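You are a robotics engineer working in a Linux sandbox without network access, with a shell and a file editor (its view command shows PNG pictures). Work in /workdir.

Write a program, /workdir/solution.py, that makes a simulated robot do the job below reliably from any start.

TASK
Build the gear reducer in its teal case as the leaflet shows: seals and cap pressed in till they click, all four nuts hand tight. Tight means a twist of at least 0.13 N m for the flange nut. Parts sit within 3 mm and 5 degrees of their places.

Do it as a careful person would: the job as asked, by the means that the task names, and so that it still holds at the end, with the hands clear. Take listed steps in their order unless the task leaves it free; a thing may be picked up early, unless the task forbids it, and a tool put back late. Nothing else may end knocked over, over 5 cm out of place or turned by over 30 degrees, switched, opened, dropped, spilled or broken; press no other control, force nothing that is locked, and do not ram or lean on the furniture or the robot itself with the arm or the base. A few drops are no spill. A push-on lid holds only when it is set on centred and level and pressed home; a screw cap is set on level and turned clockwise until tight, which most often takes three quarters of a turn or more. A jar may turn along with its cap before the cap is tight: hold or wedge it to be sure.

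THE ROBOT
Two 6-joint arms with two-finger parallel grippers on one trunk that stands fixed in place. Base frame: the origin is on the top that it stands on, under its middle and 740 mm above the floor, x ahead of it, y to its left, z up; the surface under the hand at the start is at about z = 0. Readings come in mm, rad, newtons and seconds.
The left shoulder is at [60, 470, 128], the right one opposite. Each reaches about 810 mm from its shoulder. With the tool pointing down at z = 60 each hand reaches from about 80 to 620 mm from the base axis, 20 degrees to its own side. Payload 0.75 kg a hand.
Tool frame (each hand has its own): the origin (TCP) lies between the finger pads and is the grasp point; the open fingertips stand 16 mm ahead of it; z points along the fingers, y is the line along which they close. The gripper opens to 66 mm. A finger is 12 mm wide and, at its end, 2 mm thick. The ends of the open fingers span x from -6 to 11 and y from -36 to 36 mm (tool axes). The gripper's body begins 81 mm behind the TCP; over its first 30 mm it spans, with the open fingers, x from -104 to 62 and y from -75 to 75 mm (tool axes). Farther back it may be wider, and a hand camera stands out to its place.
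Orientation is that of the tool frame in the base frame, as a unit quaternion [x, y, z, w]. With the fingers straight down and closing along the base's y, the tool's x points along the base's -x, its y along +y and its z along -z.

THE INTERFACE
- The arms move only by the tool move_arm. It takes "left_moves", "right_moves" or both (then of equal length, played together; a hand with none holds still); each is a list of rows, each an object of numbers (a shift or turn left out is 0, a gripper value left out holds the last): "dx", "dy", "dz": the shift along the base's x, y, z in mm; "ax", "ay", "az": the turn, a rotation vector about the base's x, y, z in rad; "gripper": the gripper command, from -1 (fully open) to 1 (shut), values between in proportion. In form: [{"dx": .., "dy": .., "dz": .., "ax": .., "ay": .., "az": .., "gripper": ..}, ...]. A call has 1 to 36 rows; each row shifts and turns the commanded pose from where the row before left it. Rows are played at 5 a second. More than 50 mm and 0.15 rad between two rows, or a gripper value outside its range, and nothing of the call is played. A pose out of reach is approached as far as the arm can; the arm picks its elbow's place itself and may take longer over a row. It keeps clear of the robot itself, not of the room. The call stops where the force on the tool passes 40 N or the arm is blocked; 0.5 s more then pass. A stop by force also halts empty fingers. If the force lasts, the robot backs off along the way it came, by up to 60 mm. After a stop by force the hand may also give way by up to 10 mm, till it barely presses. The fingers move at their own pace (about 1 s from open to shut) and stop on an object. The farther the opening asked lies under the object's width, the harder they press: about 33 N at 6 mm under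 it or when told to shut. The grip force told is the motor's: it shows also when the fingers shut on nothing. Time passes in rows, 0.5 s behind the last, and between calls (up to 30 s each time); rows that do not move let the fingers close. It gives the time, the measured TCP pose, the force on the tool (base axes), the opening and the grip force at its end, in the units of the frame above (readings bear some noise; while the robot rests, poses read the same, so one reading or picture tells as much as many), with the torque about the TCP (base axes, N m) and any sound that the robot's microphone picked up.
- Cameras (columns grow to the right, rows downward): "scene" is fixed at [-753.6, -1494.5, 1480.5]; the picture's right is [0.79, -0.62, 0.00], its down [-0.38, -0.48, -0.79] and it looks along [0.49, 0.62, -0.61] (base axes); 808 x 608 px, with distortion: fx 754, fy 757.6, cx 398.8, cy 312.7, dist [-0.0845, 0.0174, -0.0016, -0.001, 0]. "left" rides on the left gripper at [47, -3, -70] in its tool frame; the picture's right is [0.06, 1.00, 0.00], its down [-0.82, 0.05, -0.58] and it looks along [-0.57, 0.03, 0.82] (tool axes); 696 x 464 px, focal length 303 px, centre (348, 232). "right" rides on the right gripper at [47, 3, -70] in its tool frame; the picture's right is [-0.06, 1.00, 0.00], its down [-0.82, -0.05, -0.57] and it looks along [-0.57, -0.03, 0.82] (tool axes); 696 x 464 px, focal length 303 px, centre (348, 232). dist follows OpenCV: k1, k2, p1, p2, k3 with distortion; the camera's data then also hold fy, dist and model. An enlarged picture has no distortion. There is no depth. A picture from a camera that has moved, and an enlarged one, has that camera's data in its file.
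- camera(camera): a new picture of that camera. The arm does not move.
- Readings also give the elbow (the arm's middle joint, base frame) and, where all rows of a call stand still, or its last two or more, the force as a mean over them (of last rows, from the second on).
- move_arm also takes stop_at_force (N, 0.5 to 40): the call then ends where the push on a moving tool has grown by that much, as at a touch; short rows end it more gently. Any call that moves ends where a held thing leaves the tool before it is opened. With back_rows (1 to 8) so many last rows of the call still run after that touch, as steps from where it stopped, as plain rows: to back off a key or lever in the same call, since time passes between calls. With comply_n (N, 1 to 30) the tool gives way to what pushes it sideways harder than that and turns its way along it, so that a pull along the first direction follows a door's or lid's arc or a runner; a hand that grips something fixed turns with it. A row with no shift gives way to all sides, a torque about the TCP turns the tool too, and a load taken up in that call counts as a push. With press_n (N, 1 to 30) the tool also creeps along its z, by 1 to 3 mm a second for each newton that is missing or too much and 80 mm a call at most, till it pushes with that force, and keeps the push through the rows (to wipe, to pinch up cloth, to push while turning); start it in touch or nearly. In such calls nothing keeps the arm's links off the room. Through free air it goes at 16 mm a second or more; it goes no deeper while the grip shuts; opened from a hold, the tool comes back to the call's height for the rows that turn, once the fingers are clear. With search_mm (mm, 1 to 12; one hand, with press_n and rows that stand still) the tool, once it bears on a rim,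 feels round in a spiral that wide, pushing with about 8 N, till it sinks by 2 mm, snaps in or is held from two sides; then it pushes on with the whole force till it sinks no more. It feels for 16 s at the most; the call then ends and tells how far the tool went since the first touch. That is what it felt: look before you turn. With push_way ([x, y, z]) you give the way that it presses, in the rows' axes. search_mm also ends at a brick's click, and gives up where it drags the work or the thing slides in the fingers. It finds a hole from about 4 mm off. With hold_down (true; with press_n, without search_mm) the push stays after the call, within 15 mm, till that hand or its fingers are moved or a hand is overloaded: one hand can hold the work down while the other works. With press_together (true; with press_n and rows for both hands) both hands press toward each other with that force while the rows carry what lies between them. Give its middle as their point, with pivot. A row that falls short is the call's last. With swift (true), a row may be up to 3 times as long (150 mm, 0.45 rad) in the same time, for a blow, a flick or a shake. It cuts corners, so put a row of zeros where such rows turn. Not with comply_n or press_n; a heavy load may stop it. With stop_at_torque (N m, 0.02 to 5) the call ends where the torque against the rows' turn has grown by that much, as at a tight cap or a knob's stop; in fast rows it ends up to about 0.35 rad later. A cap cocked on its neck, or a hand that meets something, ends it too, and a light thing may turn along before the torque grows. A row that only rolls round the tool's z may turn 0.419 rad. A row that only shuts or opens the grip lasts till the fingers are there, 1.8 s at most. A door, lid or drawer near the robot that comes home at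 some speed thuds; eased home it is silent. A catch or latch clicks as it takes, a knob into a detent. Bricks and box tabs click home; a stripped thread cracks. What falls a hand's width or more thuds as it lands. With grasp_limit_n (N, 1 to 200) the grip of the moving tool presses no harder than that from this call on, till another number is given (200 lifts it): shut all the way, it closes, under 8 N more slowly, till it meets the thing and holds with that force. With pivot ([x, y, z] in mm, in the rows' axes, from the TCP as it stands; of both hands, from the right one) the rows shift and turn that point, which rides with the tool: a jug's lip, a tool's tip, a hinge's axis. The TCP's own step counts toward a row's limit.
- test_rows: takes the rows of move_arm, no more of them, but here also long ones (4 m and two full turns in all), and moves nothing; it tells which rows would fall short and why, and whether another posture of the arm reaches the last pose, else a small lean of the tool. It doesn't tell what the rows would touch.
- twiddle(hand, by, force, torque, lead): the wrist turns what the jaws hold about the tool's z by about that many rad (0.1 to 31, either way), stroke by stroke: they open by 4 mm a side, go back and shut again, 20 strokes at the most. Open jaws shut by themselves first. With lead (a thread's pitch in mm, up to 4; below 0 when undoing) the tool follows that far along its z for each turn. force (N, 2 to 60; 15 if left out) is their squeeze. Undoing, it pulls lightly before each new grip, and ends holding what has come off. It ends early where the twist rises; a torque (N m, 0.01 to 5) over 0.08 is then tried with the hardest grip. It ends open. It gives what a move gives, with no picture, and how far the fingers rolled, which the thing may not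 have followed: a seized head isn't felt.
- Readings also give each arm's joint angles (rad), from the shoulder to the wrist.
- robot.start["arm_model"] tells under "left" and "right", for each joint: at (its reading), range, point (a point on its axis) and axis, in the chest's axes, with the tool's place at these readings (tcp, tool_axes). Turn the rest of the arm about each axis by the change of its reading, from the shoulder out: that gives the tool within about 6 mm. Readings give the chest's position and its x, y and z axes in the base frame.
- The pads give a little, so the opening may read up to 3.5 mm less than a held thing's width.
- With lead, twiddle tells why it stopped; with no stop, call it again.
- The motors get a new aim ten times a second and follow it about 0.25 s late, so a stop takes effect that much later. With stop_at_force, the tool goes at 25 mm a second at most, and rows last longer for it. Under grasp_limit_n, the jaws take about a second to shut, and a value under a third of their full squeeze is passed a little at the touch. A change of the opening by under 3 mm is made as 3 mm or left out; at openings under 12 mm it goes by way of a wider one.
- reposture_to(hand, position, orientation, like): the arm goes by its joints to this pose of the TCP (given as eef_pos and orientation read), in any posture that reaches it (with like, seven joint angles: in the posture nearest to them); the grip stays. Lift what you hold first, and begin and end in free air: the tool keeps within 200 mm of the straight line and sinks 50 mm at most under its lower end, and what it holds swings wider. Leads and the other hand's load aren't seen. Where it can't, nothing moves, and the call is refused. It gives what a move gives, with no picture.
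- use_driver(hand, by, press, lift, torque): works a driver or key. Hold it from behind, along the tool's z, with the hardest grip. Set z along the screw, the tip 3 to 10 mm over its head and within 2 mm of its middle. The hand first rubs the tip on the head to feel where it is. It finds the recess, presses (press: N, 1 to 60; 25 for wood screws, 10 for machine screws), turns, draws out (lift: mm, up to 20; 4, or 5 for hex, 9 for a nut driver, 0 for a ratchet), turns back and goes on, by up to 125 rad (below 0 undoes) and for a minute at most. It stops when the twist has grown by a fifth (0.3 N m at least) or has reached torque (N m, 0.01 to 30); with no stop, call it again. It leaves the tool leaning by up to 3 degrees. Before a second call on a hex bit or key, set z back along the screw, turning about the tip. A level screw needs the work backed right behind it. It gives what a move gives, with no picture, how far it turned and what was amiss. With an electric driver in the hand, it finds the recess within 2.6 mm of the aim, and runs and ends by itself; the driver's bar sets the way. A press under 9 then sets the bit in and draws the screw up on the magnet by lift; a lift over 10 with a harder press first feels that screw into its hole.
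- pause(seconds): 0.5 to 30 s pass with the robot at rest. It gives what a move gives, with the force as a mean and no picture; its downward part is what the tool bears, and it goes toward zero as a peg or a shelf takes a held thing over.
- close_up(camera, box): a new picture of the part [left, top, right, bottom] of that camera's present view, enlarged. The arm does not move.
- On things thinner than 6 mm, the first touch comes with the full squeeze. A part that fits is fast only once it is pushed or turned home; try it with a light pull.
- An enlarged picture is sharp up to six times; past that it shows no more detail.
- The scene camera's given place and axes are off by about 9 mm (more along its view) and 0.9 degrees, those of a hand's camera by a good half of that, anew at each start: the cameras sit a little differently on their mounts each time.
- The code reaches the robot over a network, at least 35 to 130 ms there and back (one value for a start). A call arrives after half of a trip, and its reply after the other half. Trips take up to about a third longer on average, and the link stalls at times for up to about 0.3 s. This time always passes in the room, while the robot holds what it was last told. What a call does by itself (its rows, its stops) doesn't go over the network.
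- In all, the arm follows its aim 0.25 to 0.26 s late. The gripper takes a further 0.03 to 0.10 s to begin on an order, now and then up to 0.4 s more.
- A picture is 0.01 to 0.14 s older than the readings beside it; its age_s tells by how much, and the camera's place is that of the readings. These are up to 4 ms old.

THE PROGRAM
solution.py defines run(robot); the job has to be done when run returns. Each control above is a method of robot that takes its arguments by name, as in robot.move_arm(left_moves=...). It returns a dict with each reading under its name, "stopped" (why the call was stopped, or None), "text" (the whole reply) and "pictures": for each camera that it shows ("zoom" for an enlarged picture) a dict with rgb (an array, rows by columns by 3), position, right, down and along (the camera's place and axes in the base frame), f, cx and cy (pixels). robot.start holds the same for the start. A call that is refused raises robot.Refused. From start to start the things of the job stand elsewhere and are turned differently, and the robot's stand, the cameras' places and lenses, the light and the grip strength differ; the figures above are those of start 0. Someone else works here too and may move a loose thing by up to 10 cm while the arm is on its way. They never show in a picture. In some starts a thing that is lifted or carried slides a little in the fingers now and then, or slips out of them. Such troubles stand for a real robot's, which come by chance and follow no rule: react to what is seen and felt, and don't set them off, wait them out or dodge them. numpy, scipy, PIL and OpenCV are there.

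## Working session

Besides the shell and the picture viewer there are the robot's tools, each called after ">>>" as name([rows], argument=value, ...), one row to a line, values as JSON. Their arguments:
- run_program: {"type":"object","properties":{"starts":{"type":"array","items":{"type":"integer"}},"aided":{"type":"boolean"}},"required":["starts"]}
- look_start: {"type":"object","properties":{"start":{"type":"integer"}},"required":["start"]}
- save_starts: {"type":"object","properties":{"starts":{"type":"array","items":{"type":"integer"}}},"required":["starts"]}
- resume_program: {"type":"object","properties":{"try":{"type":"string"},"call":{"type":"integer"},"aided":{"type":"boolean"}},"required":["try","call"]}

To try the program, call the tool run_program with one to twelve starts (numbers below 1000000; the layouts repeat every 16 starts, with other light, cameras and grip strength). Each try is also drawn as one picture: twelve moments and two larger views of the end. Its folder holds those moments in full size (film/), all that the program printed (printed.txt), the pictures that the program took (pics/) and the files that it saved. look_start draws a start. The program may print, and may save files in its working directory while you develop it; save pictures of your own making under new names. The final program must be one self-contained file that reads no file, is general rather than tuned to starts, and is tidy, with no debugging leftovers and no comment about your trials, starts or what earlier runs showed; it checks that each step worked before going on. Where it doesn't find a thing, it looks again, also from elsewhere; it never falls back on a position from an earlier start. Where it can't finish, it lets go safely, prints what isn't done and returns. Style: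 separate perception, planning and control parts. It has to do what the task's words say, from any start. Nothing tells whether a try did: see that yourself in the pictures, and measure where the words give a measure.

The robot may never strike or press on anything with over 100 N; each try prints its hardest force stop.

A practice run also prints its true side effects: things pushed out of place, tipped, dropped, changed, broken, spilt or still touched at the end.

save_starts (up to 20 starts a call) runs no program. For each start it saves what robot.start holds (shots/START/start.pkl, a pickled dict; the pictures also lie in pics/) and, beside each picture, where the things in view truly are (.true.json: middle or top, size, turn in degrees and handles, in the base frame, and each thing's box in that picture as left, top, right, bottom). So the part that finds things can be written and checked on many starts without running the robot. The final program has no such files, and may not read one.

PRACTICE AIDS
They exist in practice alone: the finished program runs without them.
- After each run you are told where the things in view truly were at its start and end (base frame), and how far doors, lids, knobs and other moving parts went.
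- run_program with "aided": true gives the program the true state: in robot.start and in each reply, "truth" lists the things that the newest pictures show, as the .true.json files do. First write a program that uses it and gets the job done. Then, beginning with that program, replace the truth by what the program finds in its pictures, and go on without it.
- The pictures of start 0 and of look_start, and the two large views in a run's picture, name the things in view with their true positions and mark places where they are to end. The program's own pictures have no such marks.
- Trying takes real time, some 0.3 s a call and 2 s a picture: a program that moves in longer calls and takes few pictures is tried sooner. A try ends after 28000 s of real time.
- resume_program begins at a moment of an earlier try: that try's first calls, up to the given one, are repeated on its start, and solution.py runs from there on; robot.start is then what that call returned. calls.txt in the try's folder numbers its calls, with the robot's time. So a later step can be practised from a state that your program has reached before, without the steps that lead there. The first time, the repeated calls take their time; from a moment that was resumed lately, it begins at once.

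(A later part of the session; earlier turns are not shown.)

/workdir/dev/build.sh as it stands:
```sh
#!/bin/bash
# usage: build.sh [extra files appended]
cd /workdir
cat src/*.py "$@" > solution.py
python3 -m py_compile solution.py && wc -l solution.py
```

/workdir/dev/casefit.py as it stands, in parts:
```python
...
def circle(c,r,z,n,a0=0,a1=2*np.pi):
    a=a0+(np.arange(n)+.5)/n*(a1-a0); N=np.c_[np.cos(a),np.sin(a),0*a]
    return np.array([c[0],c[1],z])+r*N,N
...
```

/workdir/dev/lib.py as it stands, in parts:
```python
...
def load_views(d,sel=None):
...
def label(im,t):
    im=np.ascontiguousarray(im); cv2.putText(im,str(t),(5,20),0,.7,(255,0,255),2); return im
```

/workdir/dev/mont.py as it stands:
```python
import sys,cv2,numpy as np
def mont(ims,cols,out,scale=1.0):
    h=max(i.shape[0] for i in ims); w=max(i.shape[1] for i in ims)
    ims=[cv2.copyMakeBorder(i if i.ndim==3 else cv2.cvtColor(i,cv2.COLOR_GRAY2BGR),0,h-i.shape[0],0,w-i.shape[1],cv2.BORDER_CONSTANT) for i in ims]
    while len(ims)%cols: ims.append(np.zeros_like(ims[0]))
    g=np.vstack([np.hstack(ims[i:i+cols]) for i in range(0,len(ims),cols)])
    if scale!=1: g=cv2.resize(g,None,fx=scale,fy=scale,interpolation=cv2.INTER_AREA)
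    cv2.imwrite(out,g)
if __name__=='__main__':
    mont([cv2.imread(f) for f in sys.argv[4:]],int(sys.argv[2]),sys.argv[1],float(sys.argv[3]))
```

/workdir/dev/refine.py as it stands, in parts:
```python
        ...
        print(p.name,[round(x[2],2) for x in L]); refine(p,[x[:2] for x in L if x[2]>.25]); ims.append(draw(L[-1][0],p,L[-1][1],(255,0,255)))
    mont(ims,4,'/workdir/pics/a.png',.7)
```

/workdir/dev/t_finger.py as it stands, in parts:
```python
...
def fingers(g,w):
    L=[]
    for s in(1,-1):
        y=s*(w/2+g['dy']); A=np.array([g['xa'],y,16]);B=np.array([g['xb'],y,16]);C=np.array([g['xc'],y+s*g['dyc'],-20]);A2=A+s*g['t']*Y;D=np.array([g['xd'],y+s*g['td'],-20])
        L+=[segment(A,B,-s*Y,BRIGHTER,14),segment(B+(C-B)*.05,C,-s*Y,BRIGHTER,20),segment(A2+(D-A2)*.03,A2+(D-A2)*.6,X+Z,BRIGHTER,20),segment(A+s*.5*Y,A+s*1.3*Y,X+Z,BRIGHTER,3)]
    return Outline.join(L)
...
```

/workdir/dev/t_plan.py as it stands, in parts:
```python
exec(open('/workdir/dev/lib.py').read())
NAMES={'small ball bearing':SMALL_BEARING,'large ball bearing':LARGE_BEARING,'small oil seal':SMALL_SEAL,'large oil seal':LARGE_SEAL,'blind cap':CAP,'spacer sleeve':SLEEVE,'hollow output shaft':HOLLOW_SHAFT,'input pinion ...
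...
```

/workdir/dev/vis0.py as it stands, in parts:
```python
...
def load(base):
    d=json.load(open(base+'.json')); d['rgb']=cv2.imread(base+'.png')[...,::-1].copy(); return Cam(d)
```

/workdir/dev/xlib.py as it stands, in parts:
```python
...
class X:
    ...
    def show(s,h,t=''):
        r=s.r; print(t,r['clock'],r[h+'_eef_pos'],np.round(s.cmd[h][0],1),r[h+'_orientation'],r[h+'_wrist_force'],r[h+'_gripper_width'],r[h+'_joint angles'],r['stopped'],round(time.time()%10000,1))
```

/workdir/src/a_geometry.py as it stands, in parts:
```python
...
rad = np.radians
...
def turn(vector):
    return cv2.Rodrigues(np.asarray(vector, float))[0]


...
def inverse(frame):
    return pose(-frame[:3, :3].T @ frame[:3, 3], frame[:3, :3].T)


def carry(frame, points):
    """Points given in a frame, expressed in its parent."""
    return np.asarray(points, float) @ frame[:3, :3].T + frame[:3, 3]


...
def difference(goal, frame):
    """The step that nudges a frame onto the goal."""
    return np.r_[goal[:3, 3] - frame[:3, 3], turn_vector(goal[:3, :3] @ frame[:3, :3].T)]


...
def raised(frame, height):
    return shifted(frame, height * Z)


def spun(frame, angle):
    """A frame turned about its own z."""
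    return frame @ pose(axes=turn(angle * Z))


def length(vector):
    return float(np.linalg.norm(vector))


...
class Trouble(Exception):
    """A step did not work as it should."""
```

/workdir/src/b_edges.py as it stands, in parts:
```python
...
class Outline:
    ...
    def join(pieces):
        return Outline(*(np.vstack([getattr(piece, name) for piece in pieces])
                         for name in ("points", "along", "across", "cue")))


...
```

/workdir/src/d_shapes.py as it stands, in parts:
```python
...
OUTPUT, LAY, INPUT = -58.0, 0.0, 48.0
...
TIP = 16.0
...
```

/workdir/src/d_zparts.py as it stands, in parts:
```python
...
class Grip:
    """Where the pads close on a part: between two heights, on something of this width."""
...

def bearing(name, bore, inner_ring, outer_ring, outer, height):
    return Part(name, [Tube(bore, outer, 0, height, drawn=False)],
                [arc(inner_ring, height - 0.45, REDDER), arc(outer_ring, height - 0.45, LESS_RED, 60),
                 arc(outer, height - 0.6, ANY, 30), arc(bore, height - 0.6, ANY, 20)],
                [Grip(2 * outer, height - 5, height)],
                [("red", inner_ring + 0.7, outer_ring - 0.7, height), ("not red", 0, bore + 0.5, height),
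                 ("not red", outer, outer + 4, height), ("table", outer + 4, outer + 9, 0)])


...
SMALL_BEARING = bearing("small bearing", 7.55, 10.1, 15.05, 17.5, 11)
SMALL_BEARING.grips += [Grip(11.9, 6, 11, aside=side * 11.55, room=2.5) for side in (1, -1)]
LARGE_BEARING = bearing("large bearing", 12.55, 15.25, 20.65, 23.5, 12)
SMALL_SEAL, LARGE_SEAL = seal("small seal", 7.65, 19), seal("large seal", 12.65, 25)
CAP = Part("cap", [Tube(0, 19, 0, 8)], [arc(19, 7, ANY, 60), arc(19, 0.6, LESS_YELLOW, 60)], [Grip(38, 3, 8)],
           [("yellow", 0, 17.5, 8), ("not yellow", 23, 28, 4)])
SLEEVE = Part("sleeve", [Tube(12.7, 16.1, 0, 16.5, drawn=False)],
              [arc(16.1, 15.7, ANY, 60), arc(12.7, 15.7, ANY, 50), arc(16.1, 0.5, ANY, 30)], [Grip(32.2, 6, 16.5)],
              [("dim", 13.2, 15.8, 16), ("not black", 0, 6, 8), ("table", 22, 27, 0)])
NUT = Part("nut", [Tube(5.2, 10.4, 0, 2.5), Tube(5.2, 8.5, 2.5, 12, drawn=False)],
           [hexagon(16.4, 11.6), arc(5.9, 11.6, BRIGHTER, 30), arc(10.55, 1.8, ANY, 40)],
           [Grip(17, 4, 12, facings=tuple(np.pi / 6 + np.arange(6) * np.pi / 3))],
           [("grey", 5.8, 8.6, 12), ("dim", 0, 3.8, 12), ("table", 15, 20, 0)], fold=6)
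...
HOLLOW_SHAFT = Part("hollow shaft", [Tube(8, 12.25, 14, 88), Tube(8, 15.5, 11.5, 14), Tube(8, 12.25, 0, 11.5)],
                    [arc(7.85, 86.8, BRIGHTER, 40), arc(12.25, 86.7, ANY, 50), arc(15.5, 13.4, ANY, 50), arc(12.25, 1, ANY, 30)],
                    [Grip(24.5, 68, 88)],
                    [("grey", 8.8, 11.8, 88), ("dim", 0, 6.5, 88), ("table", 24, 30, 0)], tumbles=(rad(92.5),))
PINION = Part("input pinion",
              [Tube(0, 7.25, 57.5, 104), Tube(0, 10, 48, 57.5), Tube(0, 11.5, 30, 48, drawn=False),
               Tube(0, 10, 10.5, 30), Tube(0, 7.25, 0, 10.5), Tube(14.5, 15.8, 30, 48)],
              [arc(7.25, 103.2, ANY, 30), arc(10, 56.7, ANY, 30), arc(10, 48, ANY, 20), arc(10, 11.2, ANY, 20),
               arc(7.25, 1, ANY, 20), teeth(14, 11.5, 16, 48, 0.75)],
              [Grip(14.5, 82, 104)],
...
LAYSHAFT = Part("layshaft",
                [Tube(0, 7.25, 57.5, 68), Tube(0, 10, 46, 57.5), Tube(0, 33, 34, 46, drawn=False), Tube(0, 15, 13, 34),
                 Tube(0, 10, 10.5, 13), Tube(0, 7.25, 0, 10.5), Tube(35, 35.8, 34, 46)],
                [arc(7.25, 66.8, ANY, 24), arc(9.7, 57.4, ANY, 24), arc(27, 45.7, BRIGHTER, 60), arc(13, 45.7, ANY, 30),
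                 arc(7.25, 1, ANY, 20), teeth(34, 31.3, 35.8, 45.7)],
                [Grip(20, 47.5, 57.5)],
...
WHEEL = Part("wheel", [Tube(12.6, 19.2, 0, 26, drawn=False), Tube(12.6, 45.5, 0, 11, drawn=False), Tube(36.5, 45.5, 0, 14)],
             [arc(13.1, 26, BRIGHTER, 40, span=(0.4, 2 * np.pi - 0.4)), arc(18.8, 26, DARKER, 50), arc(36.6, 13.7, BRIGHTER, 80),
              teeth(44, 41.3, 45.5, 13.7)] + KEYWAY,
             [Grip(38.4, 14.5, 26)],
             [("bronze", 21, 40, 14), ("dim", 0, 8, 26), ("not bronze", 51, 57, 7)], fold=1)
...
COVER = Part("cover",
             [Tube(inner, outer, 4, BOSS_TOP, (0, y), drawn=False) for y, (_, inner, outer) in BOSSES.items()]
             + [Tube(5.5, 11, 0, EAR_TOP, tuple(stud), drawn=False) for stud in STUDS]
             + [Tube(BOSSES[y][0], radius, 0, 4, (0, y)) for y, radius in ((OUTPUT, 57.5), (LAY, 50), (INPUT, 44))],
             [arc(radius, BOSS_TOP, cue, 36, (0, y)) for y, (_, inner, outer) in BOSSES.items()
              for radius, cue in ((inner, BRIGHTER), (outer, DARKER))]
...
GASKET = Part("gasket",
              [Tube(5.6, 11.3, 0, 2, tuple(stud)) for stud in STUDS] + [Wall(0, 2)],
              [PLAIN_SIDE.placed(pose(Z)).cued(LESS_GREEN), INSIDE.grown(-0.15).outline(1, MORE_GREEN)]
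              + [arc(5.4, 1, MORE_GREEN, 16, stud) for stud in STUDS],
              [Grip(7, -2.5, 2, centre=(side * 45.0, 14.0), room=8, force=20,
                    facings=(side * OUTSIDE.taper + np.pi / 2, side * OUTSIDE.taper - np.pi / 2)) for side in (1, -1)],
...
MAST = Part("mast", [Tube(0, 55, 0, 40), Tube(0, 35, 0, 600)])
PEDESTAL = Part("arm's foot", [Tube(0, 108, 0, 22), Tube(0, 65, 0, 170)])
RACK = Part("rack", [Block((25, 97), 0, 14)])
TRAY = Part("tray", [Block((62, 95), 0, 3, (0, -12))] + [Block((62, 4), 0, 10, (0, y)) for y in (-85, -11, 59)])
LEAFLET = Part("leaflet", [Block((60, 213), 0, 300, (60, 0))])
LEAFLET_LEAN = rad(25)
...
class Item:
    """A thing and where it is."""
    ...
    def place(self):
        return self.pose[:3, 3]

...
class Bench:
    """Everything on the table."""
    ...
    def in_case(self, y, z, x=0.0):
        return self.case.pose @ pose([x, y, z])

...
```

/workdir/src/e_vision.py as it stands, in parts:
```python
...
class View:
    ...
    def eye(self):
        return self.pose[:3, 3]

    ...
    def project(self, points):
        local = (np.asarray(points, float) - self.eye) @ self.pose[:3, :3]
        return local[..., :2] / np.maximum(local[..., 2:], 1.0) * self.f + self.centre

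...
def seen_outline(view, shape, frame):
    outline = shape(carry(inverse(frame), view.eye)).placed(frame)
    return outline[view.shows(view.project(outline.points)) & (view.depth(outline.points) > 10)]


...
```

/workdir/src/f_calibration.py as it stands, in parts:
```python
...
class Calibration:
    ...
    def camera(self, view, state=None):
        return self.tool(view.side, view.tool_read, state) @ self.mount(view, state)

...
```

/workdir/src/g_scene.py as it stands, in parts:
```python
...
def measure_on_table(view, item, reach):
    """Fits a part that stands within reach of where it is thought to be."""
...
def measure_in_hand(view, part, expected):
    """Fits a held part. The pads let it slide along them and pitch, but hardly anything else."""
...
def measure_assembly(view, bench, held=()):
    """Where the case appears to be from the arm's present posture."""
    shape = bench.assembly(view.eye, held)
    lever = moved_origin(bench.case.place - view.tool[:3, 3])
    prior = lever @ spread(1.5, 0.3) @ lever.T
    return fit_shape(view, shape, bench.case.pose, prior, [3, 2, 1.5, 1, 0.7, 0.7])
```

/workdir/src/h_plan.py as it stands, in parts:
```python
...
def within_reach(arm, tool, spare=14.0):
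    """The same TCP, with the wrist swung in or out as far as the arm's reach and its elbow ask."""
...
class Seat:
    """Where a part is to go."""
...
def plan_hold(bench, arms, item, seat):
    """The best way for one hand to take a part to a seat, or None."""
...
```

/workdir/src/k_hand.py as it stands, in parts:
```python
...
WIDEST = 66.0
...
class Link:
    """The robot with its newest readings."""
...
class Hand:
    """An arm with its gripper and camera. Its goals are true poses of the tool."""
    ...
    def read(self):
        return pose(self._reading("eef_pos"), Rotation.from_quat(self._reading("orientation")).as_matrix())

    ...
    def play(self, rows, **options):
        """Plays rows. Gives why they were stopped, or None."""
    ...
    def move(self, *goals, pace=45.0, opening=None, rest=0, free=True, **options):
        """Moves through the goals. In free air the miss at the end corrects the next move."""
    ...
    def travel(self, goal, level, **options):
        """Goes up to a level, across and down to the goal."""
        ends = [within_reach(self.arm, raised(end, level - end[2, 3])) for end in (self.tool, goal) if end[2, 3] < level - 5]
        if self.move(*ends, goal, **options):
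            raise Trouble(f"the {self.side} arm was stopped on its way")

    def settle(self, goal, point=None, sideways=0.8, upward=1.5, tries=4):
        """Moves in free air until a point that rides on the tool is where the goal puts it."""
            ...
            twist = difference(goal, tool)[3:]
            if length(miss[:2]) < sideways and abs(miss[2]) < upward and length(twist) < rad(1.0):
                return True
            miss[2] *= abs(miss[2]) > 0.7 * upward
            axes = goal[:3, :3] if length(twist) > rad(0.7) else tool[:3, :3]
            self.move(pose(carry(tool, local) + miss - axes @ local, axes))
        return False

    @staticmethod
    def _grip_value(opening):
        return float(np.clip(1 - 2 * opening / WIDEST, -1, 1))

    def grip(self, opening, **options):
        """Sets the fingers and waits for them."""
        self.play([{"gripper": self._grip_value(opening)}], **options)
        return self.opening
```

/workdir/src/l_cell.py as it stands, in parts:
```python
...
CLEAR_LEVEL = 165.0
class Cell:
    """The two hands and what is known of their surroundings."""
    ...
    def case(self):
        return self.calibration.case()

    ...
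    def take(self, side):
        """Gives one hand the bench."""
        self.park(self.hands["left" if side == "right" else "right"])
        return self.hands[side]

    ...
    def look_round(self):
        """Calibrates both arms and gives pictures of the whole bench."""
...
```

```bash
cd /workdir; python3 - <<'E'
p='/workdir/src/d_zparts.py'; s=open(p).read()
def rep(a,b):
    global s
    assert s.count(a)==1,(a,s.count(a)); s=s.replace(a,b)
rep('''def bearing(name, bore, inner_ring, outer_ring, outer, height):
''','''def bearing(name, bore, inner_ring, outer_ring, outer, height):
    wall = outer - np.sqrt(bore ** 2 - 6 ** 2)
''')
rep('[Grip(2 * outer, height - 5, height)],','''[Grip(2 * outer, height - 5, height)]
                + [Grip(wall, height - 5, height, side * (outer - wall / 2), room=bore / 3) for side in (1, -1)],''')
rep('''SMALL_BEARING.grips += [Grip(11.9, 6, 11, aside=side * 11.55, room=2.5) for side in (1, -1)]
''','')
open(p,'w').write(s)
p='/workdir/src/k_hand.py'; s=open(p).read()
rep('''    @staticmethod
    def _grip_value''','''    def press(self, force, rows=None, **options):
        """Pushes straight down with a force, through rows or standing still."""
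        stopped = self.play(rows or [{"dz": 0.0}] * 5, press_n=force, push_way=[0, 0, -1], **options)
        self.aim = self.read
        return stopped

    @staticmethod
    def _grip_value''')
open(p,'w').write(s)
E
cat > src/m_skills.py <<'E'

# ======================================================================================
# CONTROL: handling parts
# ======================================================================================


class Slipped(Trouble):
    """A part is no longer between the fingers."""


class Carrier:
    """A hand that deals with one part."""

    def __init__(self, cell, bench, item, hold):
        self.bench, self.item, self.hold, self.grip = bench, item, hold, hold.grip
        self.hand = cell.take(hold.side)
        self.in_hand = inverse(hold.grasp)
        self.offset = np.eye(4)

    @property
    def pose(self):
        return self.hand.tool @ self.in_hand

    @property
    def level(self):
        """The height at which the tool carries the part over everything."""
        return CLEAR_LEVEL - TIP + self.in_hand[2, 3]

    def sight(self, reach):
        """Measures the part where it stands."""
        view = self.hand.look(np.vstack([self.item.hull + (reach + 4) * way for way in (X, -X, Y, -Y)]))
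        fit = measure_on_table(view, self.item, reach)
        note("sight", self.item.part.name, round(fit.share, 2), deg(difference(fit.pose, self.item.pose)))
        if fit.share < 0.35:
            raise Trouble(f"the {self.item.part.name} is not where it was")
        self.item.pose = fit.pose

    def pick(self):
        hand, item, grip = self.hand, self.item, self.grip
        over = item.part.height - grip.low
        hand.travel(within_reach(hand.arm, raised(item.pose @ self.hold.grasp, over + 35)), CLEAR_LEVEL, opening=WIDEST)
        self.sight(9)
        hand.move(raised(item.pose @ self.hold.grasp, over + 12), pace=25)
        self.sight(2)
        hand.grip(grip.width + 2 * grip.room)
        goal = item.pose @ self.hold.grasp
        hand.move(raised(goal, min(over, 8) + 3), pace=15)
        hand.settle(raised(goal, min(over, 8) + 3), carry(goal, TIP * Z))
        hand.move(goal, pace=10)
        hand.settle(goal, sideways=1.5, upward=1.0, tries=2)
        note("at grasp", deg(difference(hand.tool, goal)))
        hand.grip(0, grasp_limit_n=grip.force)
        note("gripped", hand.opening, grip.width, deg(difference(hand.tool, goal)))
        self.in_hand = inverse(hand.tool) @ item.pose
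        self.in_hand[1, 3] = inverse(self.hold.grasp)[1, 3]
        self.check_grip()
        hand.move(raised(hand.tool, 25), pace=15)

    def check_grip(self):
        if not -5 < self.hand.opening - self.grip.width < 3:
            raise Slipped(f"the {self.item.part.name} is not between the fingers")

    def measure(self):
        """Measures the part in the fingers."""
        self.check_grip()
        view = self.hand.look(np.vstack([carry(self.pose, self.item.part.hull) + 7 * way for way in (X, -X, Y, -Y)]))
        fit = measure_in_hand(view, self.item.part, self.pose)
        before = self.in_hand
        if fit.share > 0.3:
            self.in_hand = inverse(view.tool) @ fit.pose
        note("in hand", round(fit.share, 2), fit.matched, deg(difference(self.in_hand, before)), "from plan", deg(difference(self.in_hand, inverse(self.hold.grasp))))

    def measure_case(self):
        fit = measure_assembly(self.hand.look(), self.bench, [Item(self.item.part, self.pose)])
        self.offset = fit.pose @ inverse(self.bench.case.pose)
        note("case seen", round(fit.share, 2), fit.matched, deg(difference(self.offset @ self.target, self.target)))

    def goal(self, height):
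        return raised(self.offset @ self.target, height) @ inverse(self.in_hand)

    def miss(self):
        """The part's pose seen from its seat."""
        return difference(self.pose, self.offset @ self.target)

    def line_up(self, height, **tolerances):
        goal = self.goal(height)
        done = self.hand.settle(goal, carry(goal, self.in_hand[:3, 3]), **tolerances)
        note("lined up", done, deg(self.miss()))
        return done

    def bring(self, seat):
        """Carries the part to just above the place where it enters its seat."""
        hand = self.hand
        self.target = spun(seat.pose, self.hold.set_down - self.hold.taken)
        self.measure()
        hand.travel(within_reach(hand.arm, self.goal(seat.entry + 60)), self.level, pace=40)
        self.measure()
        self.measure_case()
        self.line_up(seat.entry + 60, sideways=2, upward=20, tries=1)
        hand.move(self.goal(seat.entry + 14), pace=15)
        self.measure()
        self.measure_case()
        self.line_up(seat.entry + 14, sideways=1.5, upward=5)
        hand.move(self.goal(seat.entry + 3), pace=10)
        self.line_up(seat.entry + 3)

    def let_go(self):
        hand = self.hand
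        hand.grip(hand.opening + 5)
        hand.move(raised(hand.tool, 30), pace=15)
E
cat > dev/devtools.py <<'E'

# ---- development only
import pickle, time, sys, traceback, os
np.set_printoptions(precision=2, suppress=True, linewidth=200)
DEV = dict(pics=0, tag='', cell=None, calls=0, t0=time.time(), T={})
PARTS = {v.name: v for v in list(globals().values()) if isinstance(v, Part)}
NAMES={'small ball bearing':SMALL_BEARING,'large ball bearing':LARGE_BEARING,'small oil seal':SMALL_SEAL,'large oil seal':LARGE_SEAL,'blind cap':CAP,'spacer sleeve':SLEEVE,'hollow output shaft':HOLLOW_SHAFT,'input pinion shaft':PINION,'layshaft gear':LAYSHAFT,'bronze output wheel':WHEEL,'green gasket':GASKET,'gear case cover':COVER,'flange nut':NUT}
def note(*words):
    cell = DEV['cell']
    with open('notes.txt', 'a') as f:
        print('%4.0f %4.0f c%d p%d' % (time.time() - DEV['t0'], cell.link.readings['clock'] if cell else 0, DEV['calls'], DEV['pics']), *words, file=f)
def deg(d): return np.r_[d[:3], np.degrees(d[3:])]
def thin(view):
    return dict(jpg=cv2.imencode('.jpg', view.rgb, [1, 97, cv2.IMWRITE_JPEG_SAMPLING_FACTOR, cv2.IMWRITE_JPEG_SAMPLING_FACTOR_444])[1], f=view.f, centre=view.centre, read=view.read, pose=view.pose, side=view.side, tool_read=view.tool_read, tool=view.tool, opening=view.opening)
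_look, _init, _fit_shape = Hand.look, Cell.__init__, fit_shape
def look(self, *a, **k):
    view = _look(self, *a, **k); view.number = DEV['pics']
    with open('views.pkl', 'ab') as f:
        pickle.dump(dict(thin(view), n=DEV['pics'], tag=DEV['tag'], case=self.calibration.case(), state=self.calibration.state, truth=DEV.get('truth')), f)
    return view
def fit_shape(views, shape, *a, **k):
    fit = _fit_shape(views, shape, *a, **k)
    for view in views if isinstance(views, list) else [views]:
        if hasattr(view, 'number'):
            with open('fits.pkl', 'ab') as f:
                pickle.dump((view.number, getattr(shape, 'name', 'case'), fit.matched, fit.share, fit.pose, view.project(seen_outline(view, shape, fit.pose).points).astype(np.float32)), f)
    return fit
def call(self, name, **k):
    r = self.readings = getattr(self.robot, name)(**k); DEV['calls'] += 1
    with open('replies.txt', 'a') as f:
        print('#%d' % DEV['calls'], name, {a: (len(b) if 'moves' in a else b) for a, b in k.items()}, '\n', r['text'], file=f)
    extra = [l for l in r['text'].split('\n') if l.strip() and not l.startswith(('clock', 'left_', 'right_', 'chest', 'left joints', 'right joints', 'truth'))]
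    if extra or r.get('stopped'): note('  >>', name, r.get('stopped'), ' | '.join(extra)[:400])
    DEV['now'] = r.get('truth')
    return r
def picture(self, camera, box=None):
    reply = self.robot.camera(camera=camera) if box is None else self.robot.close_up(camera=camera, box=box)
    DEV['calls'] += 1; DEV['pics'] += 1; DEV['now'] = DEV['truth'] = reply.get('truth')
    for t in DEV['truth'] or []: DEV['T'][(t['name'], tuple(t['centre']))] = t
    return reply["pictures"][camera if box is None else "zoom"]
def init(self, robot):
    _init(self, robot); DEV['cell'] = self
Hand.look, Link.call, Link.picture, Cell.__init__ = look, call, picture, init
def tell(near=None, within=150):
    near = DEV['cell'].case[:3, 3] if near is None else near
    note('TRUTH', '; '.join('%s %s t%s y%s z%s' % (t['name'], t['centre'], t['tilt'], t['yaw'], t['foot_top_z']) for t in DEV['now'] or [] if length(np.array(t['centre'][:2]) - near[:2]) < within))
class Saver(pickle.Pickler):
    def persistent_id(self, o):
        if isinstance(o, Part): return ('part', o.name)
        if isinstance(o, Link): return ('link',)
        if isinstance(o, Grip): return next(('grip', p.name, i) for p in PARTS.values() for i, g in enumerate(p.grips) if g is o)
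class Loader(pickle.Unpickler):
    def persistent_load(self, k): return self.link if k[0] == 'link' else PARTS[k[1]] if k[0] == 'part' else PARTS[k[1]].grips[k[2]]
    def find_class(self, m, n): return globals()[n] if n in globals() and not m.startswith('numpy') else super().find_class(m, n)
def checkpoint(state, name=''):
    with open('ck_%d.pkl' % DEV['calls'], 'wb') as f: Saver(f).dump((state, DEV['cell'], DEV['calls'], DEV['pics'], DEV['cell'].link.readings['clock']))
    note('CHECKPOINT', name, DEV['calls'])
def restore(robot):
    if robot.start['clock'] < 0.5: return None
    with open(open('/workdir/dev/resume.txt').read().strip(), 'rb') as f:
        loader = Loader(f); loader.link = Link(robot); state, DEV['cell'], DEV['calls'], DEV['pics'], clock = loader.load()
    note('RESUMED', clock, robot.start['clock']); return state
def true_bench(case):
    L = []
    for (n, c), t in DEV['T'].items():
        p = NAMES.get(n)
        if p is None or any(i.part is p and length(i.place[:2] - c[:2]) < 20 for i in L): continue
        F = pose([c[0], c[1], t['foot_top_z'][0]], turn(Z * rad(t['yaw'] + (90 if p in (GASKET, COVER) else -90))))
        L.append(Item(p, F @ pose([0, 12 * (p in (GASKET, COVER)), 0])))
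    g = [i for i in L if i.part is GASKET][0]
    return Bench(case, L, [Item(MAST, pose([-10, 0, 0])), Item(PEDESTAL, pose([60, 470, 0])), Item(PEDESTAL, pose([60, -470, 0])), Item(RACK, case @ pose([92, -268, 0])), Item(TRAY, raised(g.pose, -10)), Item(LEAFLET, case @ pose([148, -10, 0], turn(LEAFLET_LEAN * Y)))])
E
cat > dev/exp1.py <<'E'

def best_item(cell, bench, part, seat):
    plans=[(plan_hold(bench, cell.calibration.arms, i, seat), i) for i in bench.loose if i.part is part]
    hold,item=max(plans,key=lambda p:p[0].merit if p[0] else -99)
    note('PLAN',part.name,item.place,hold.side,hold.grip.aside,np.degrees([hold.lean,hold.taken,hold.set_down]),hold.merit)
    return item,hold
def run(robot):
    state=restore(robot)
    if state is None:
        cell=Cell(robot); DEV['tag']='round'; cell.look_round(); bench=true_bench(cell.case)
        pickle.dump((cell.calibration.state,cell.calibration.covariance,cell.calibration.rough_case),open('cal.pkl','wb'))
        checkpoint((cell,bench))
    else: cell,bench=state
    for part,y in ((LARGE_BEARING,OUTPUT),(SMALL_BEARING,LAY),(SMALL_BEARING,INPUT)):
        DEV['tag']=part.name
        seat=Seat(bench.in_case(y,15),9,3)
        item,hold=best_item(cell,bench,part,seat)
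        c=Carrier(cell,bench,item,hold); c.pick(); c.bring(seat); h=c.hand
        note('cmd-read',deg(difference(h.aim,h.read)))
        h.press(8,search_mm=3); note('pressed',deg(c.miss()),h.force)
        r0=h.read; h.play([{'dz':0.}]*3); note('zero rows',deg(difference(h.read,r0)),h.force)
        c.measure(); note('miss',deg(c.miss())); tell()
        h.grip(h.opening+5); r0=h.read; h.play([{'dz':10.}]*3); note('up 30',deg(difference(h.read,r0)))
        h.move(raised(h.tool,30),pace=15); note('sag',deg(h.sag))
        h.look(); tell()
        bench.loose.remove(item); item.pose=seat.pose; bench.fitted.append(item)
        checkpoint((cell,bench))
E
dev/build.sh dev/exp1.py; python3 dev/t_plan.py 0 | head -9
```

```text
1545 solution.py
[415. -12.   0.]
large bearing  [  55. -235.] -> ('right', np.float64(17.261408622121934), 4, 91, 340, np.float64(30.0)) 0.8s
large bearing  [ 297. -250.] -> ('right', np.float64(17.261408622121934), 4, 410, 340, np.float64(30.0)) 1.0s
small bearing  [ 320. -500.] -> ('right', 0.0, 0, -11, 0, np.float64(33.7)) 0.5s
small bearing  [129. -61.] -> ('right', 0.0, 0, 80, 0, np.float64(33.7)) 0.6s
small bearing  [ 335. -432.] -> ('right', 0.0, 0, 367, 0, np.float64(33.7)) 0.6s
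small bearing  [ 477. -429.] -> ('right', 0.0, 0, 362, 0, np.float64(33.7)) 0.5s
small bearing  [ 320. -500.] -> ('right', np.float64(-11.041424229600446), 12, -11, 30, np.float64(17.0)) 1.6s
small bearing  [ 335. -432.] -> ('right', np.float64(-11.041424229600446), 12, 367, 30, np.float64(17.0)) 1.6s
```

>>> run_program(starts=[0], aided=true)

```text
start 0: the program crashed; ended at 0 s after 0 calls; force stops 0; side effects: none; picture: runs/011_start0/film.png
truly, at the start (base frame, mm): small ball bearing middle [320.0, -500.0, 6.0], turned 29.0 degrees; small ball bearing middle [129.0, -61.0, 6.0], turned 150.0 degrees; large ball bearing middle [55.0, -235.0, 6.0], turned 141.0 degrees; small ball bearing middle [335.0, -432.0, 6.0], turned 107.0 degrees; small ball bearing middle [477.0, -429.0, 6.0], turned -178.0 degrees; large ball bearing middle [297.0, -250.0, 6.0], turned 170.0 degrees; hollow output shaft middle [386.0, -248.0, 44.0], turned -135.0 degrees; input pinion shaft middle [422.0, -361.0, 52.0], turned 72.0 degrees; layshaft gear middle [606.0, -290.0, 34.0], turned -9.0 degrees; bronze output wheel middle [259.0, 91.0, 13.0], turned 167.0 degrees; spacer sleeve middle [314.0, 197.0, 8.0], turned -45.0 degrees; green gasket middle [305.0, 344.0, 11.0], turned -90.0 degrees; gear case cover middle [475.0, 251.0, 12.0], turned -90.0 degrees; small oil seal middle [233.0, -8.0, 4.0], turned 39.0 degrees; blind cap middle [387.0, -166.0, 4.0], turned -168.0 degrees; large oil seal middle [331.0, -339.0, 4.0], turned -169.0 degrees
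truly, at the end (base frame, mm): small ball bearing middle [320.0, -500.0, 6.0], turned 29.0 degrees; small ball bearing middle [129.0, -61.0, 6.0], turned 150.0 degrees; large ball bearing middle [55.0, -235.0, 6.0], turned 141.0 degrees; small ball bearing middle [335.0, -432.0, 6.0], turned 107.0 degrees; small ball bearing middle [477.0, -429.0, 6.0], turned -178.0 degrees; large ball bearing middle [297.0, -250.0, 6.0], turned 170.0 degrees; hollow output shaft middle [386.0, -248.0, 44.0], turned -135.0 degrees; input pinion shaft middle [422.0, -361.0, 52.0], turned 72.0 degrees; layshaft gear middle [606.0, -290.0, 34.0], turned -9.0 degrees; bronze output wheel middle [259.0, 91.0, 13.0], turned 167.0 degrees; spacer sleeve middle [314.0, 197.0, 8.0], turned -45.0 degrees; green gasket middle [305.0, 344.0, 11.0], turned -90.0 degrees; gear case cover middle [475.0, 251.0, 12.0], turned -90.0 degrees; small oil seal middle [233.0, -8.0, 4.0], turned 39.0 degrees; blind cap middle [387.0, -166.0, 4.0], turned -168.0 degrees; large oil seal middle [331.0, -339.0, 4.0], turned -169.0 degrees
Traceback (most recent call last):
  File "solution.py", line 1526, in run
    state=restore(robot)
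          ^^^^^^^
NameError: name 'restore' is not defined
```

```bash
cd /workdir; python3 - <<'E'
p='/workdir/dev/devtools.py'; s=open(p).read()
s=s.replace("def checkpoint(state, name=''):\n","def checkpoint(state, name=''):\n    import types; m = types.ModuleType(__name__); m.__dict__.update(globals()); sys.modules[__name__] = m\n")
open(p,'w').write(s)
E
cat > dev/b.sh <<'E'
#!/bin/bash
# dev build: src + devtools + experiment
cd /workdir; dev/build.sh dev/devtools.py "$@" && python3 -m pyflakes solution.py 2>/dev/null | grep -v 'redefinition\|imported but' | head
E
chmod +x dev/b.sh; dev/b.sh dev/exp1.py; python3 -c "import pyflakes" 
```

```text
1617 solution.pyTraceback (most recent call last):
  File "<string>", line 1, in <module>
    import pyflakes
ModuleNotFoundError: No module named 'pyflakes'
```

>>> run_program(starts=[0], aided=true)

```text
start 0: the program ran to its end; ended at 203 s after 162 calls; force stops 0; side effects: none; picture: runs/012_start0/film.png
truly, at the start (base frame, mm): small ball bearing middle [320.0, -500.0, 6.0], turned 29.0 degrees; small ball bearing middle [129.0, -61.0, 6.0], turned 150.0 degrees; large ball bearing middle [55.0, -235.0, 6.0], turned 141.0 degrees; small ball bearing middle [335.0, -432.0, 6.0], turned 107.0 degrees; small ball bearing middle [477.0, -429.0, 6.0], turned -178.0 degrees; large ball bearing middle [297.0, -250.0, 6.0], turned 170.0 degrees; hollow output shaft middle [386.0, -248.0, 44.0], turned -135.0 degrees; input pinion shaft middle [422.0, -361.0, 52.0], turned 72.0 degrees; layshaft gear middle [606.0, -290.0, 34.0], turned -9.0 degrees; bronze output wheel middle [259.0, 91.0, 13.0], turned 167.0 degrees; spacer sleeve middle [314.0, 197.0, 8.0], turned -45.0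 degrees; green gasket middle [305.0, 344.0, 11.0], turned -90.0 degrees; gear case cover middle [475.0, 251.0, 12.0], turned -90.0 degrees; small oil seal middle [233.0, -8.0, 4.0], turned 39.0 degrees; blind cap middle [387.0, -166.0, 4.0], turned -168.0 degrees; large oil seal middle [331.0, -339.0, 4.0], turned -169.0 degrees
truly, at the end (base frame, mm): small ball bearing middle [320.0, -500.0, 6.0], turned 29.0 degrees; small ball bearing middle [410.0, -12.0, 23.0], turned 71.0 degrees; large ball bearing middle [55.0, -235.0, 6.0], turned 141.0 degrees; small ball bearing middle [408.0, 33.0, 28.0], turned 99.0 degrees; small ball bearing middle [477.0, -429.0, 6.0], turned -178.0 degrees; large ball bearing middle [410.0, -70.0, 23.0], turned 98.0 degrees; hollow output shaft middle [386.0, -248.0, 44.0], turned -135.0 degrees; input pinion shaft middle [422.0, -361.0, 52.0], turned 72.0 degrees; layshaft gear middle [606.0, -290.0, 34.0], turned -9.0 degrees; bronze output wheel middle [259.0, 91.0, 13.0], turned 167.0 degrees; spacer sleeve middle [314.0, 197.0, 8.0], turned -45.0 degrees; green gasket middle [305.0, 344.0, 11.0], turned -90.0 degrees; gear case cover middle [475.0, 251.0, 12.0], turned -90.0 degrees; small oil seal middle [233.0, -8.0, 4.0], turned 39.0 degrees; blind cap middle [387.0, -166.0, 4.0], turned -168.0 degrees; large oil seal middle [331.0, -339.0, 4.0], turned -169.0 degrees
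```

```bash
cd /workdir; tail -n +13 runs/012_start0/notes.txt | cut -c1-330; cat > dev/show.py <<'E'
# usage: show.py run regex(n or tag) cols scale [raw]
exec(open('/workdir/dev/lib.py').read())
import re,os
d,pat,cols=sys.argv[1],sys.argv[2],int(sys.argv[3])
if '-' in pat and pat.replace('-','').replace(',','').isdigit():
    pat='|'.join(str(n) for r in pat.split(',') for n in range(int(r.split('-')[0]),int(r.split('-')[-1])+1))
pat=pat.replace(',','|')
fits={}
if os.path.exists(f'/workdir/runs/{d}/fits.pkl') and len(sys.argv)<6:
    with open(f'/workdir/runs/{d}/fits.pkl','rb') as f:
        while True:
            try: e=pickle.load(f)
            except EOFError: break
            o=fits.setdefault(e[0],{})
            if e[1] not in o or e[2]>o[e[1]][2]: o[e[1]]=e
ims=[]
for v in load_views(d,lambda e:re.fullmatch(pat,str(e['n'])) or re.fullmatch(pat,e['tag'])):
    im=np.ascontiguousarray(v.rgb[...,::-1]); t=''
    for k,e in enumerate(fits.get(v.e['n'],{}).values()):
        t+=' %.2f'%e[3]
        for u in e[5]: cv2.circle(im,tuple((u*16).astype(int)),18,[(255,0,255),(0,255,255),(0,255,0),(255,255,0)][k%4],-1,cv2.LINE_AA,4)
    ims.append(label(im,f"{v.e['n']} {v.e['tag']}{t}"))
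mont(ims,cols,'/workdir/pics/a.png',float(sys.argv[4]) if len(sys.argv)>4 else 1); print(len(ims))
E
rm -f pics/a.png; python3 dev/show.py 012_start0 27-35,45-53 4 0.7
```

```text
  68   54 c57 p26 CHECKPOINT  57
  70   54 c57 p26 PLAN large bearing [ 297. -250.    0.] right 17.261408622121934 [  4. 330. 340.] 30.360351316686945
  76   61 c60 p27 sight large bearing 0.85 [-2.39  1.35 -1.03  0.02 -0.02  0.  ]
  78   62 c62 p28 sight large bearing 0.8 [ 0.18  0.03  0.43  0.04 -0.04  0.  ]
  82   67 c67 p28 at grasp [-1.33 -1.42 -0.67  0.13  0.43 -0.4 ]
  83   68 c68 p28 gripped 11.6 12.47718275575613 [-2.76 -2.49 -0.46  0.09  0.53 -0.4 ]
  84   68 c70 p29 in hand 0.88 77 [ 3.25 -0.33 -0.9   0.28 -0.43  0.58] from plan [-0.7  -0.33 -1.23  0.71 -0.7   0.15]
  90   72 c72 p30 in hand 0.77 69 [ 0.21  0.11  0.74 -0.08 -0.58  0.1 ] from plan [-0.49 -0.22 -0.48  0.64 -1.27  0.25]
  90   72 c73 p31 case seen 0.59 151 [-0.13 -0.54  0.88  0.02 -0.02 -0.18]
  92   73 c74 p31 lined up False [ 3.83 -2.18 52.86 -0.51  0.53 -0.5 ]
  93   74 c76 p32 in hand 0.84 77 [0.05 0.07 0.3  0.06 0.02 0.04] from plan [-0.44 -0.15 -0.19  0.69 -1.25  0.29]
  94   74 c77 p33 case seen 0.56 102 [-0.24 -0.41  0.82 -0.16 -0.04 -0.05]
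  94   74 c77 p33 lined up True [-0.82  0.55 25.89  0.12 -0.14  0.13]
  99   79 c82 p33 lined up False [-0.15  0.59 12.17 -0.28 -0.3  -0.04]
  99   79 c82 p33 cmd-read [ 1.91  2.64 14.19  1.92 -0.66 -0.22]
 130   97 c83 p33   >> move_arm None the right tool went since the first touch: [-1.4, 0.0, 0.0]
 130   97 c83 p33 pressed [ 0.39 -0.07  1.    0.99 -2.26  1.82] [ 1.7 -3.8  4.8]
 132   98 c84 p33 zero rows [ 0.    0.    0.   -0.12  0.02  0.11] [ 0.7 -4.5  3.9]
 132   98 c85 p34 in hand 0.81 74 [-0.25  0.01  0.02 -0.18 -0.52 -0.02] from plan [-0.69 -0.14 -0.16  0.52 -1.77  0.28]
 132   98 c85 p34 miss [ 0.65 -0.2   1.04  0.87 -2.78  1.95]
 132   98 c85 p34 TRUTH large ball bearing [410.0, -70.0, 24.0] t3 y97.0 z[17.0, 32.0]
 135  100 c87 p34 up 30 [-5.8   1.2  13.3  -0.94  1.34  0.31]
 136  102 c88 p34 sag [  7.86  -4.42 -10.52   1.32  -1.61  -0.84]
 137  102 c89 p35 TRUTH large ball bearing [410.0, -70.0, 23.0] t0 y98.0 z[17.0, 29.0]
 137  102 c89 p35 CHECKPOINT  89
 139  102 c89 p35 PLAN small bearing [129. -61.   0.] right 0.0 [ 0. 20.  0.] 33.87880865687728
 145  108 c91 p36 sight small bearing 0.88 [-1.71  3.28 -1.8   0.01 -0.01 -0.  ]
 147  109 c93 p37 sight small bearing 0.8 [ 0.18  0.13  0.36  0.06 -0.02  0.  ]
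 152  116 c101 p37 at grasp [-0.85  0.03 -0.27  0.39  0.46 -0.4 ]
 153  117 c102 p37 gripped 33.7 35.0 [-1.96  0.05 -0.84  0.25  0.64 -0.49]
 156  118 c104 p38 in hand 0.87 113 [-1.06 -0.12 -0.03 -0.03 -1.13 -0.07] from plan [-1.32 -0.12 -0.9   0.65 -0.99 -0.56]
 162  122 c106 p39 in hand 0.8 108 [ 0.9   0.24  3.73 -0.13  0.25  0.07] from plan [-0.42  0.12  2.83  0.52 -0.74 -0.48]
 163  122 c107 p40 case seen 0.71 285 [-0.12 -0.71  1.56  0.01 -0.06  0.2 ]
 164  123 c108 p40 lined up False [-0.72 -0.17 57.84 -0.21  0.21 -0.02]
 166  124 c110 p41 in hand 0.82 112 [-0.57 -0.45  0.73 -0.2  -1.   -0.28] from plan [-0.99 -0.32  3.56  0.32 -1.74 -0.76]
 167  124 c111 p42 case seen 0.66 164 [-0.13 -0.92  1.21 -0.11 -0.    0.24]
 169  126 c113 p42 lined up True [ 0.12  0.05 25.88 -0.17 -0.13  0.41]
 174  130 c118 p42 lined up False [ 0.    1.37 16.8  -0.04 -0.02  0.48]
 174  130 c118 p42 cmd-read [  7.51  -2.76 -16.74   0.75  -1.8   -0.71]
 191  139 c119 p42   >> move_arm stopped in row 5 (right hand): it sank and bears again, or is held from two sides; the commanded pose is now the measured one the right tool went since the first touch: [0.4, -1.3, -6.2] | stopped in row 5 (right hand): it sank and bears again, or is held from two sides; the commanded pose is now
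 191  139 c119 p42 pressed [ 1.64  0.36 -1.48  0.18 -0.37  0.71] [2.6 4.3 7.7]
 193  140 c120 p42 zero rows [ 0.1 -0.1  0.   0.   0.   0. ] [3.6 4.6 5.9]
 194  140 c121 p43 in hand 0.68 91 [ 0.11  0.18 -1.35 -0.47 -1.58 -0.05] from plan [-0.88 -0.14  2.21 -0.14 -3.32 -0.8 ]
 194  140 c121 p43 miss [ 1.66  0.43 -0.12  0.64 -1.95  0.74]
 194  140 c121 p43 TRUTH small ball bearing [410.0, -12.0, 23.0] t3 y71.0 z[17.0, 30.0]; large ball bearing [410.0, -70.0, 23.0] t0 y98.0 z[17.0, 29.0]
 197  143 c123 p43 up 30 [-0.4  -0.6  28.9  -0.11  0.   -0.  ]
 198  144 c124 p43 sag [  0.11  -2.75 -28.01   0.04   0.14  -0.05]
 198  144 c125 p44 TRUTH small ball bearing [410.0, -12.0, 23.0] t0 y71.0 z[17.0, 28.0]; large ball bearing [410.0, -70.0, 23.0] t0 y98.0 z[17.0, 29.0]
 198  144 c125 p44 CHECKPOINT  125
 203  144 c125 p44 PLAN small bearing [ 335. -432.    0.] right -11.041424229600446 [ 12. 350.  30.] 16.42879412534409
 213  152 c127 p45 sight small bearing 0.91 [-3.94  0.   -1.38  0.01  0.    0.  ]
 214  154 c129 p46 sight small bearing 0.91 [ 0.32 -0.03  0.58 -0.   -0.02 -0.  ]
 221  160 c136 p46 at grasp [-0.46  0.04 -0.34 -0.06 -0.09 -0.39]
 229  165 c137 p46 gripped 12.4 12.917151540799107 [-0.53 -0.05 -1.4   0.29  0.02 -0.24]
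 231  166 c139 p47 in hand 0.93 71 [ 0.36 -0.28 -0.31 -0.11 -0.58 -0.13] from plan [-0.39 -0.28 -1.52  0.13 -0.57 -0.42]
 237  171 c141 p48 in hand 0.87 67 [ 0.06  0.1   0.03 -0.23 -0.42  0.21] from plan [-0.33 -0.18 -1.49 -0.1  -0.99 -0.21]
 237  171 c142 p49 case seen 0.59 234 [ 0.78 -0.22  1.16  0.09 -0.18  0.13]
 239  172 c143 p49 lined up False [-2.42  0.7  55.41 -0.37  0.14  0.26]
 241  173 c145 p50 in hand 0.86 65 [ 0.2  -0.01 -0.61 -0.26 -0.52  0.12] from plan [-0.12 -0.19 -2.1  -0.36 -1.51 -0.09]
 242  173 c146 p51 case seen 0.57 201 [ 1.1  -0.63  1.82  0.2  -0.07 -0.03]
 248  176 c150 p51 lined up False [ 0.9   3.03 32.91  0.76 -1.08  0.47]
 255  181 c155 p51 lined up False [-0.27 -1.08  6.4  -0.23 -0.24  0.19]
 255  181 c155 p51 cmd-read [ -2.46   1.12 -17.64   0.37  -1.24  -0.22]
 286  198 c156 p51   >> move_arm None the right tool went since the first touch: [-1.4, -1.6, 0.4]
 286  198 c156 p51 pressed [-1.02 -0.65  4.38  2.48 -2.72 -1.58] [4.5 1.1 2.4]
 289  200 c157 p51 zero rows [-0.1   0.1   0.   -0.14  0.09 -0.01] [4.6 1.7 1.8]
 290  200 c158 p52 in hand 0.57 43 [ 0.22  0.1  -0.36  0.06 -2.27  0.  ] from plan [ 0.1  -0.09 -2.46 -0.3  -3.79 -0.1 ]
 290  200 c158 p52 miss [-1.47 -0.64  4.68  3.39 -4.65 -1.6 ]
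 290  200 c158 p52 TRUTH small ball bearing [410.0, -12.0, 23.0] t0 y71.0 z[17.0, 28.0]; small ball bearing [409.0, 36.0, 28.0] t12 y127.0 z[19.0, 37.0]; large ball bearing [410.0, -70.0, 23.0] t0 y98.0 z[17.0, 29.0]
 293  202 c160 p52 up 30 [-1.9  -3.4  15.2  -1.27  1.29 -0.6 ]
 295  203 c161 p52 sag [ 10.37  -2.49 -24.68   0.98  -1.52  -0.67]
 295  203 c162 p53 TRUTH small ball bearing [410.0, -12.0, 23.0] t0 y71.0 z[17.0, 28.0]; small ball bearing [408.0, 33.0, 28.0] t21 y99.0 z[14.0, 42.0]; large ball bearing [410.0, -70.0, 23.0] t0 y98.0 z[17.0, 29.0]
 295  203 c162 p53 CHECKPOINT  162
18
```

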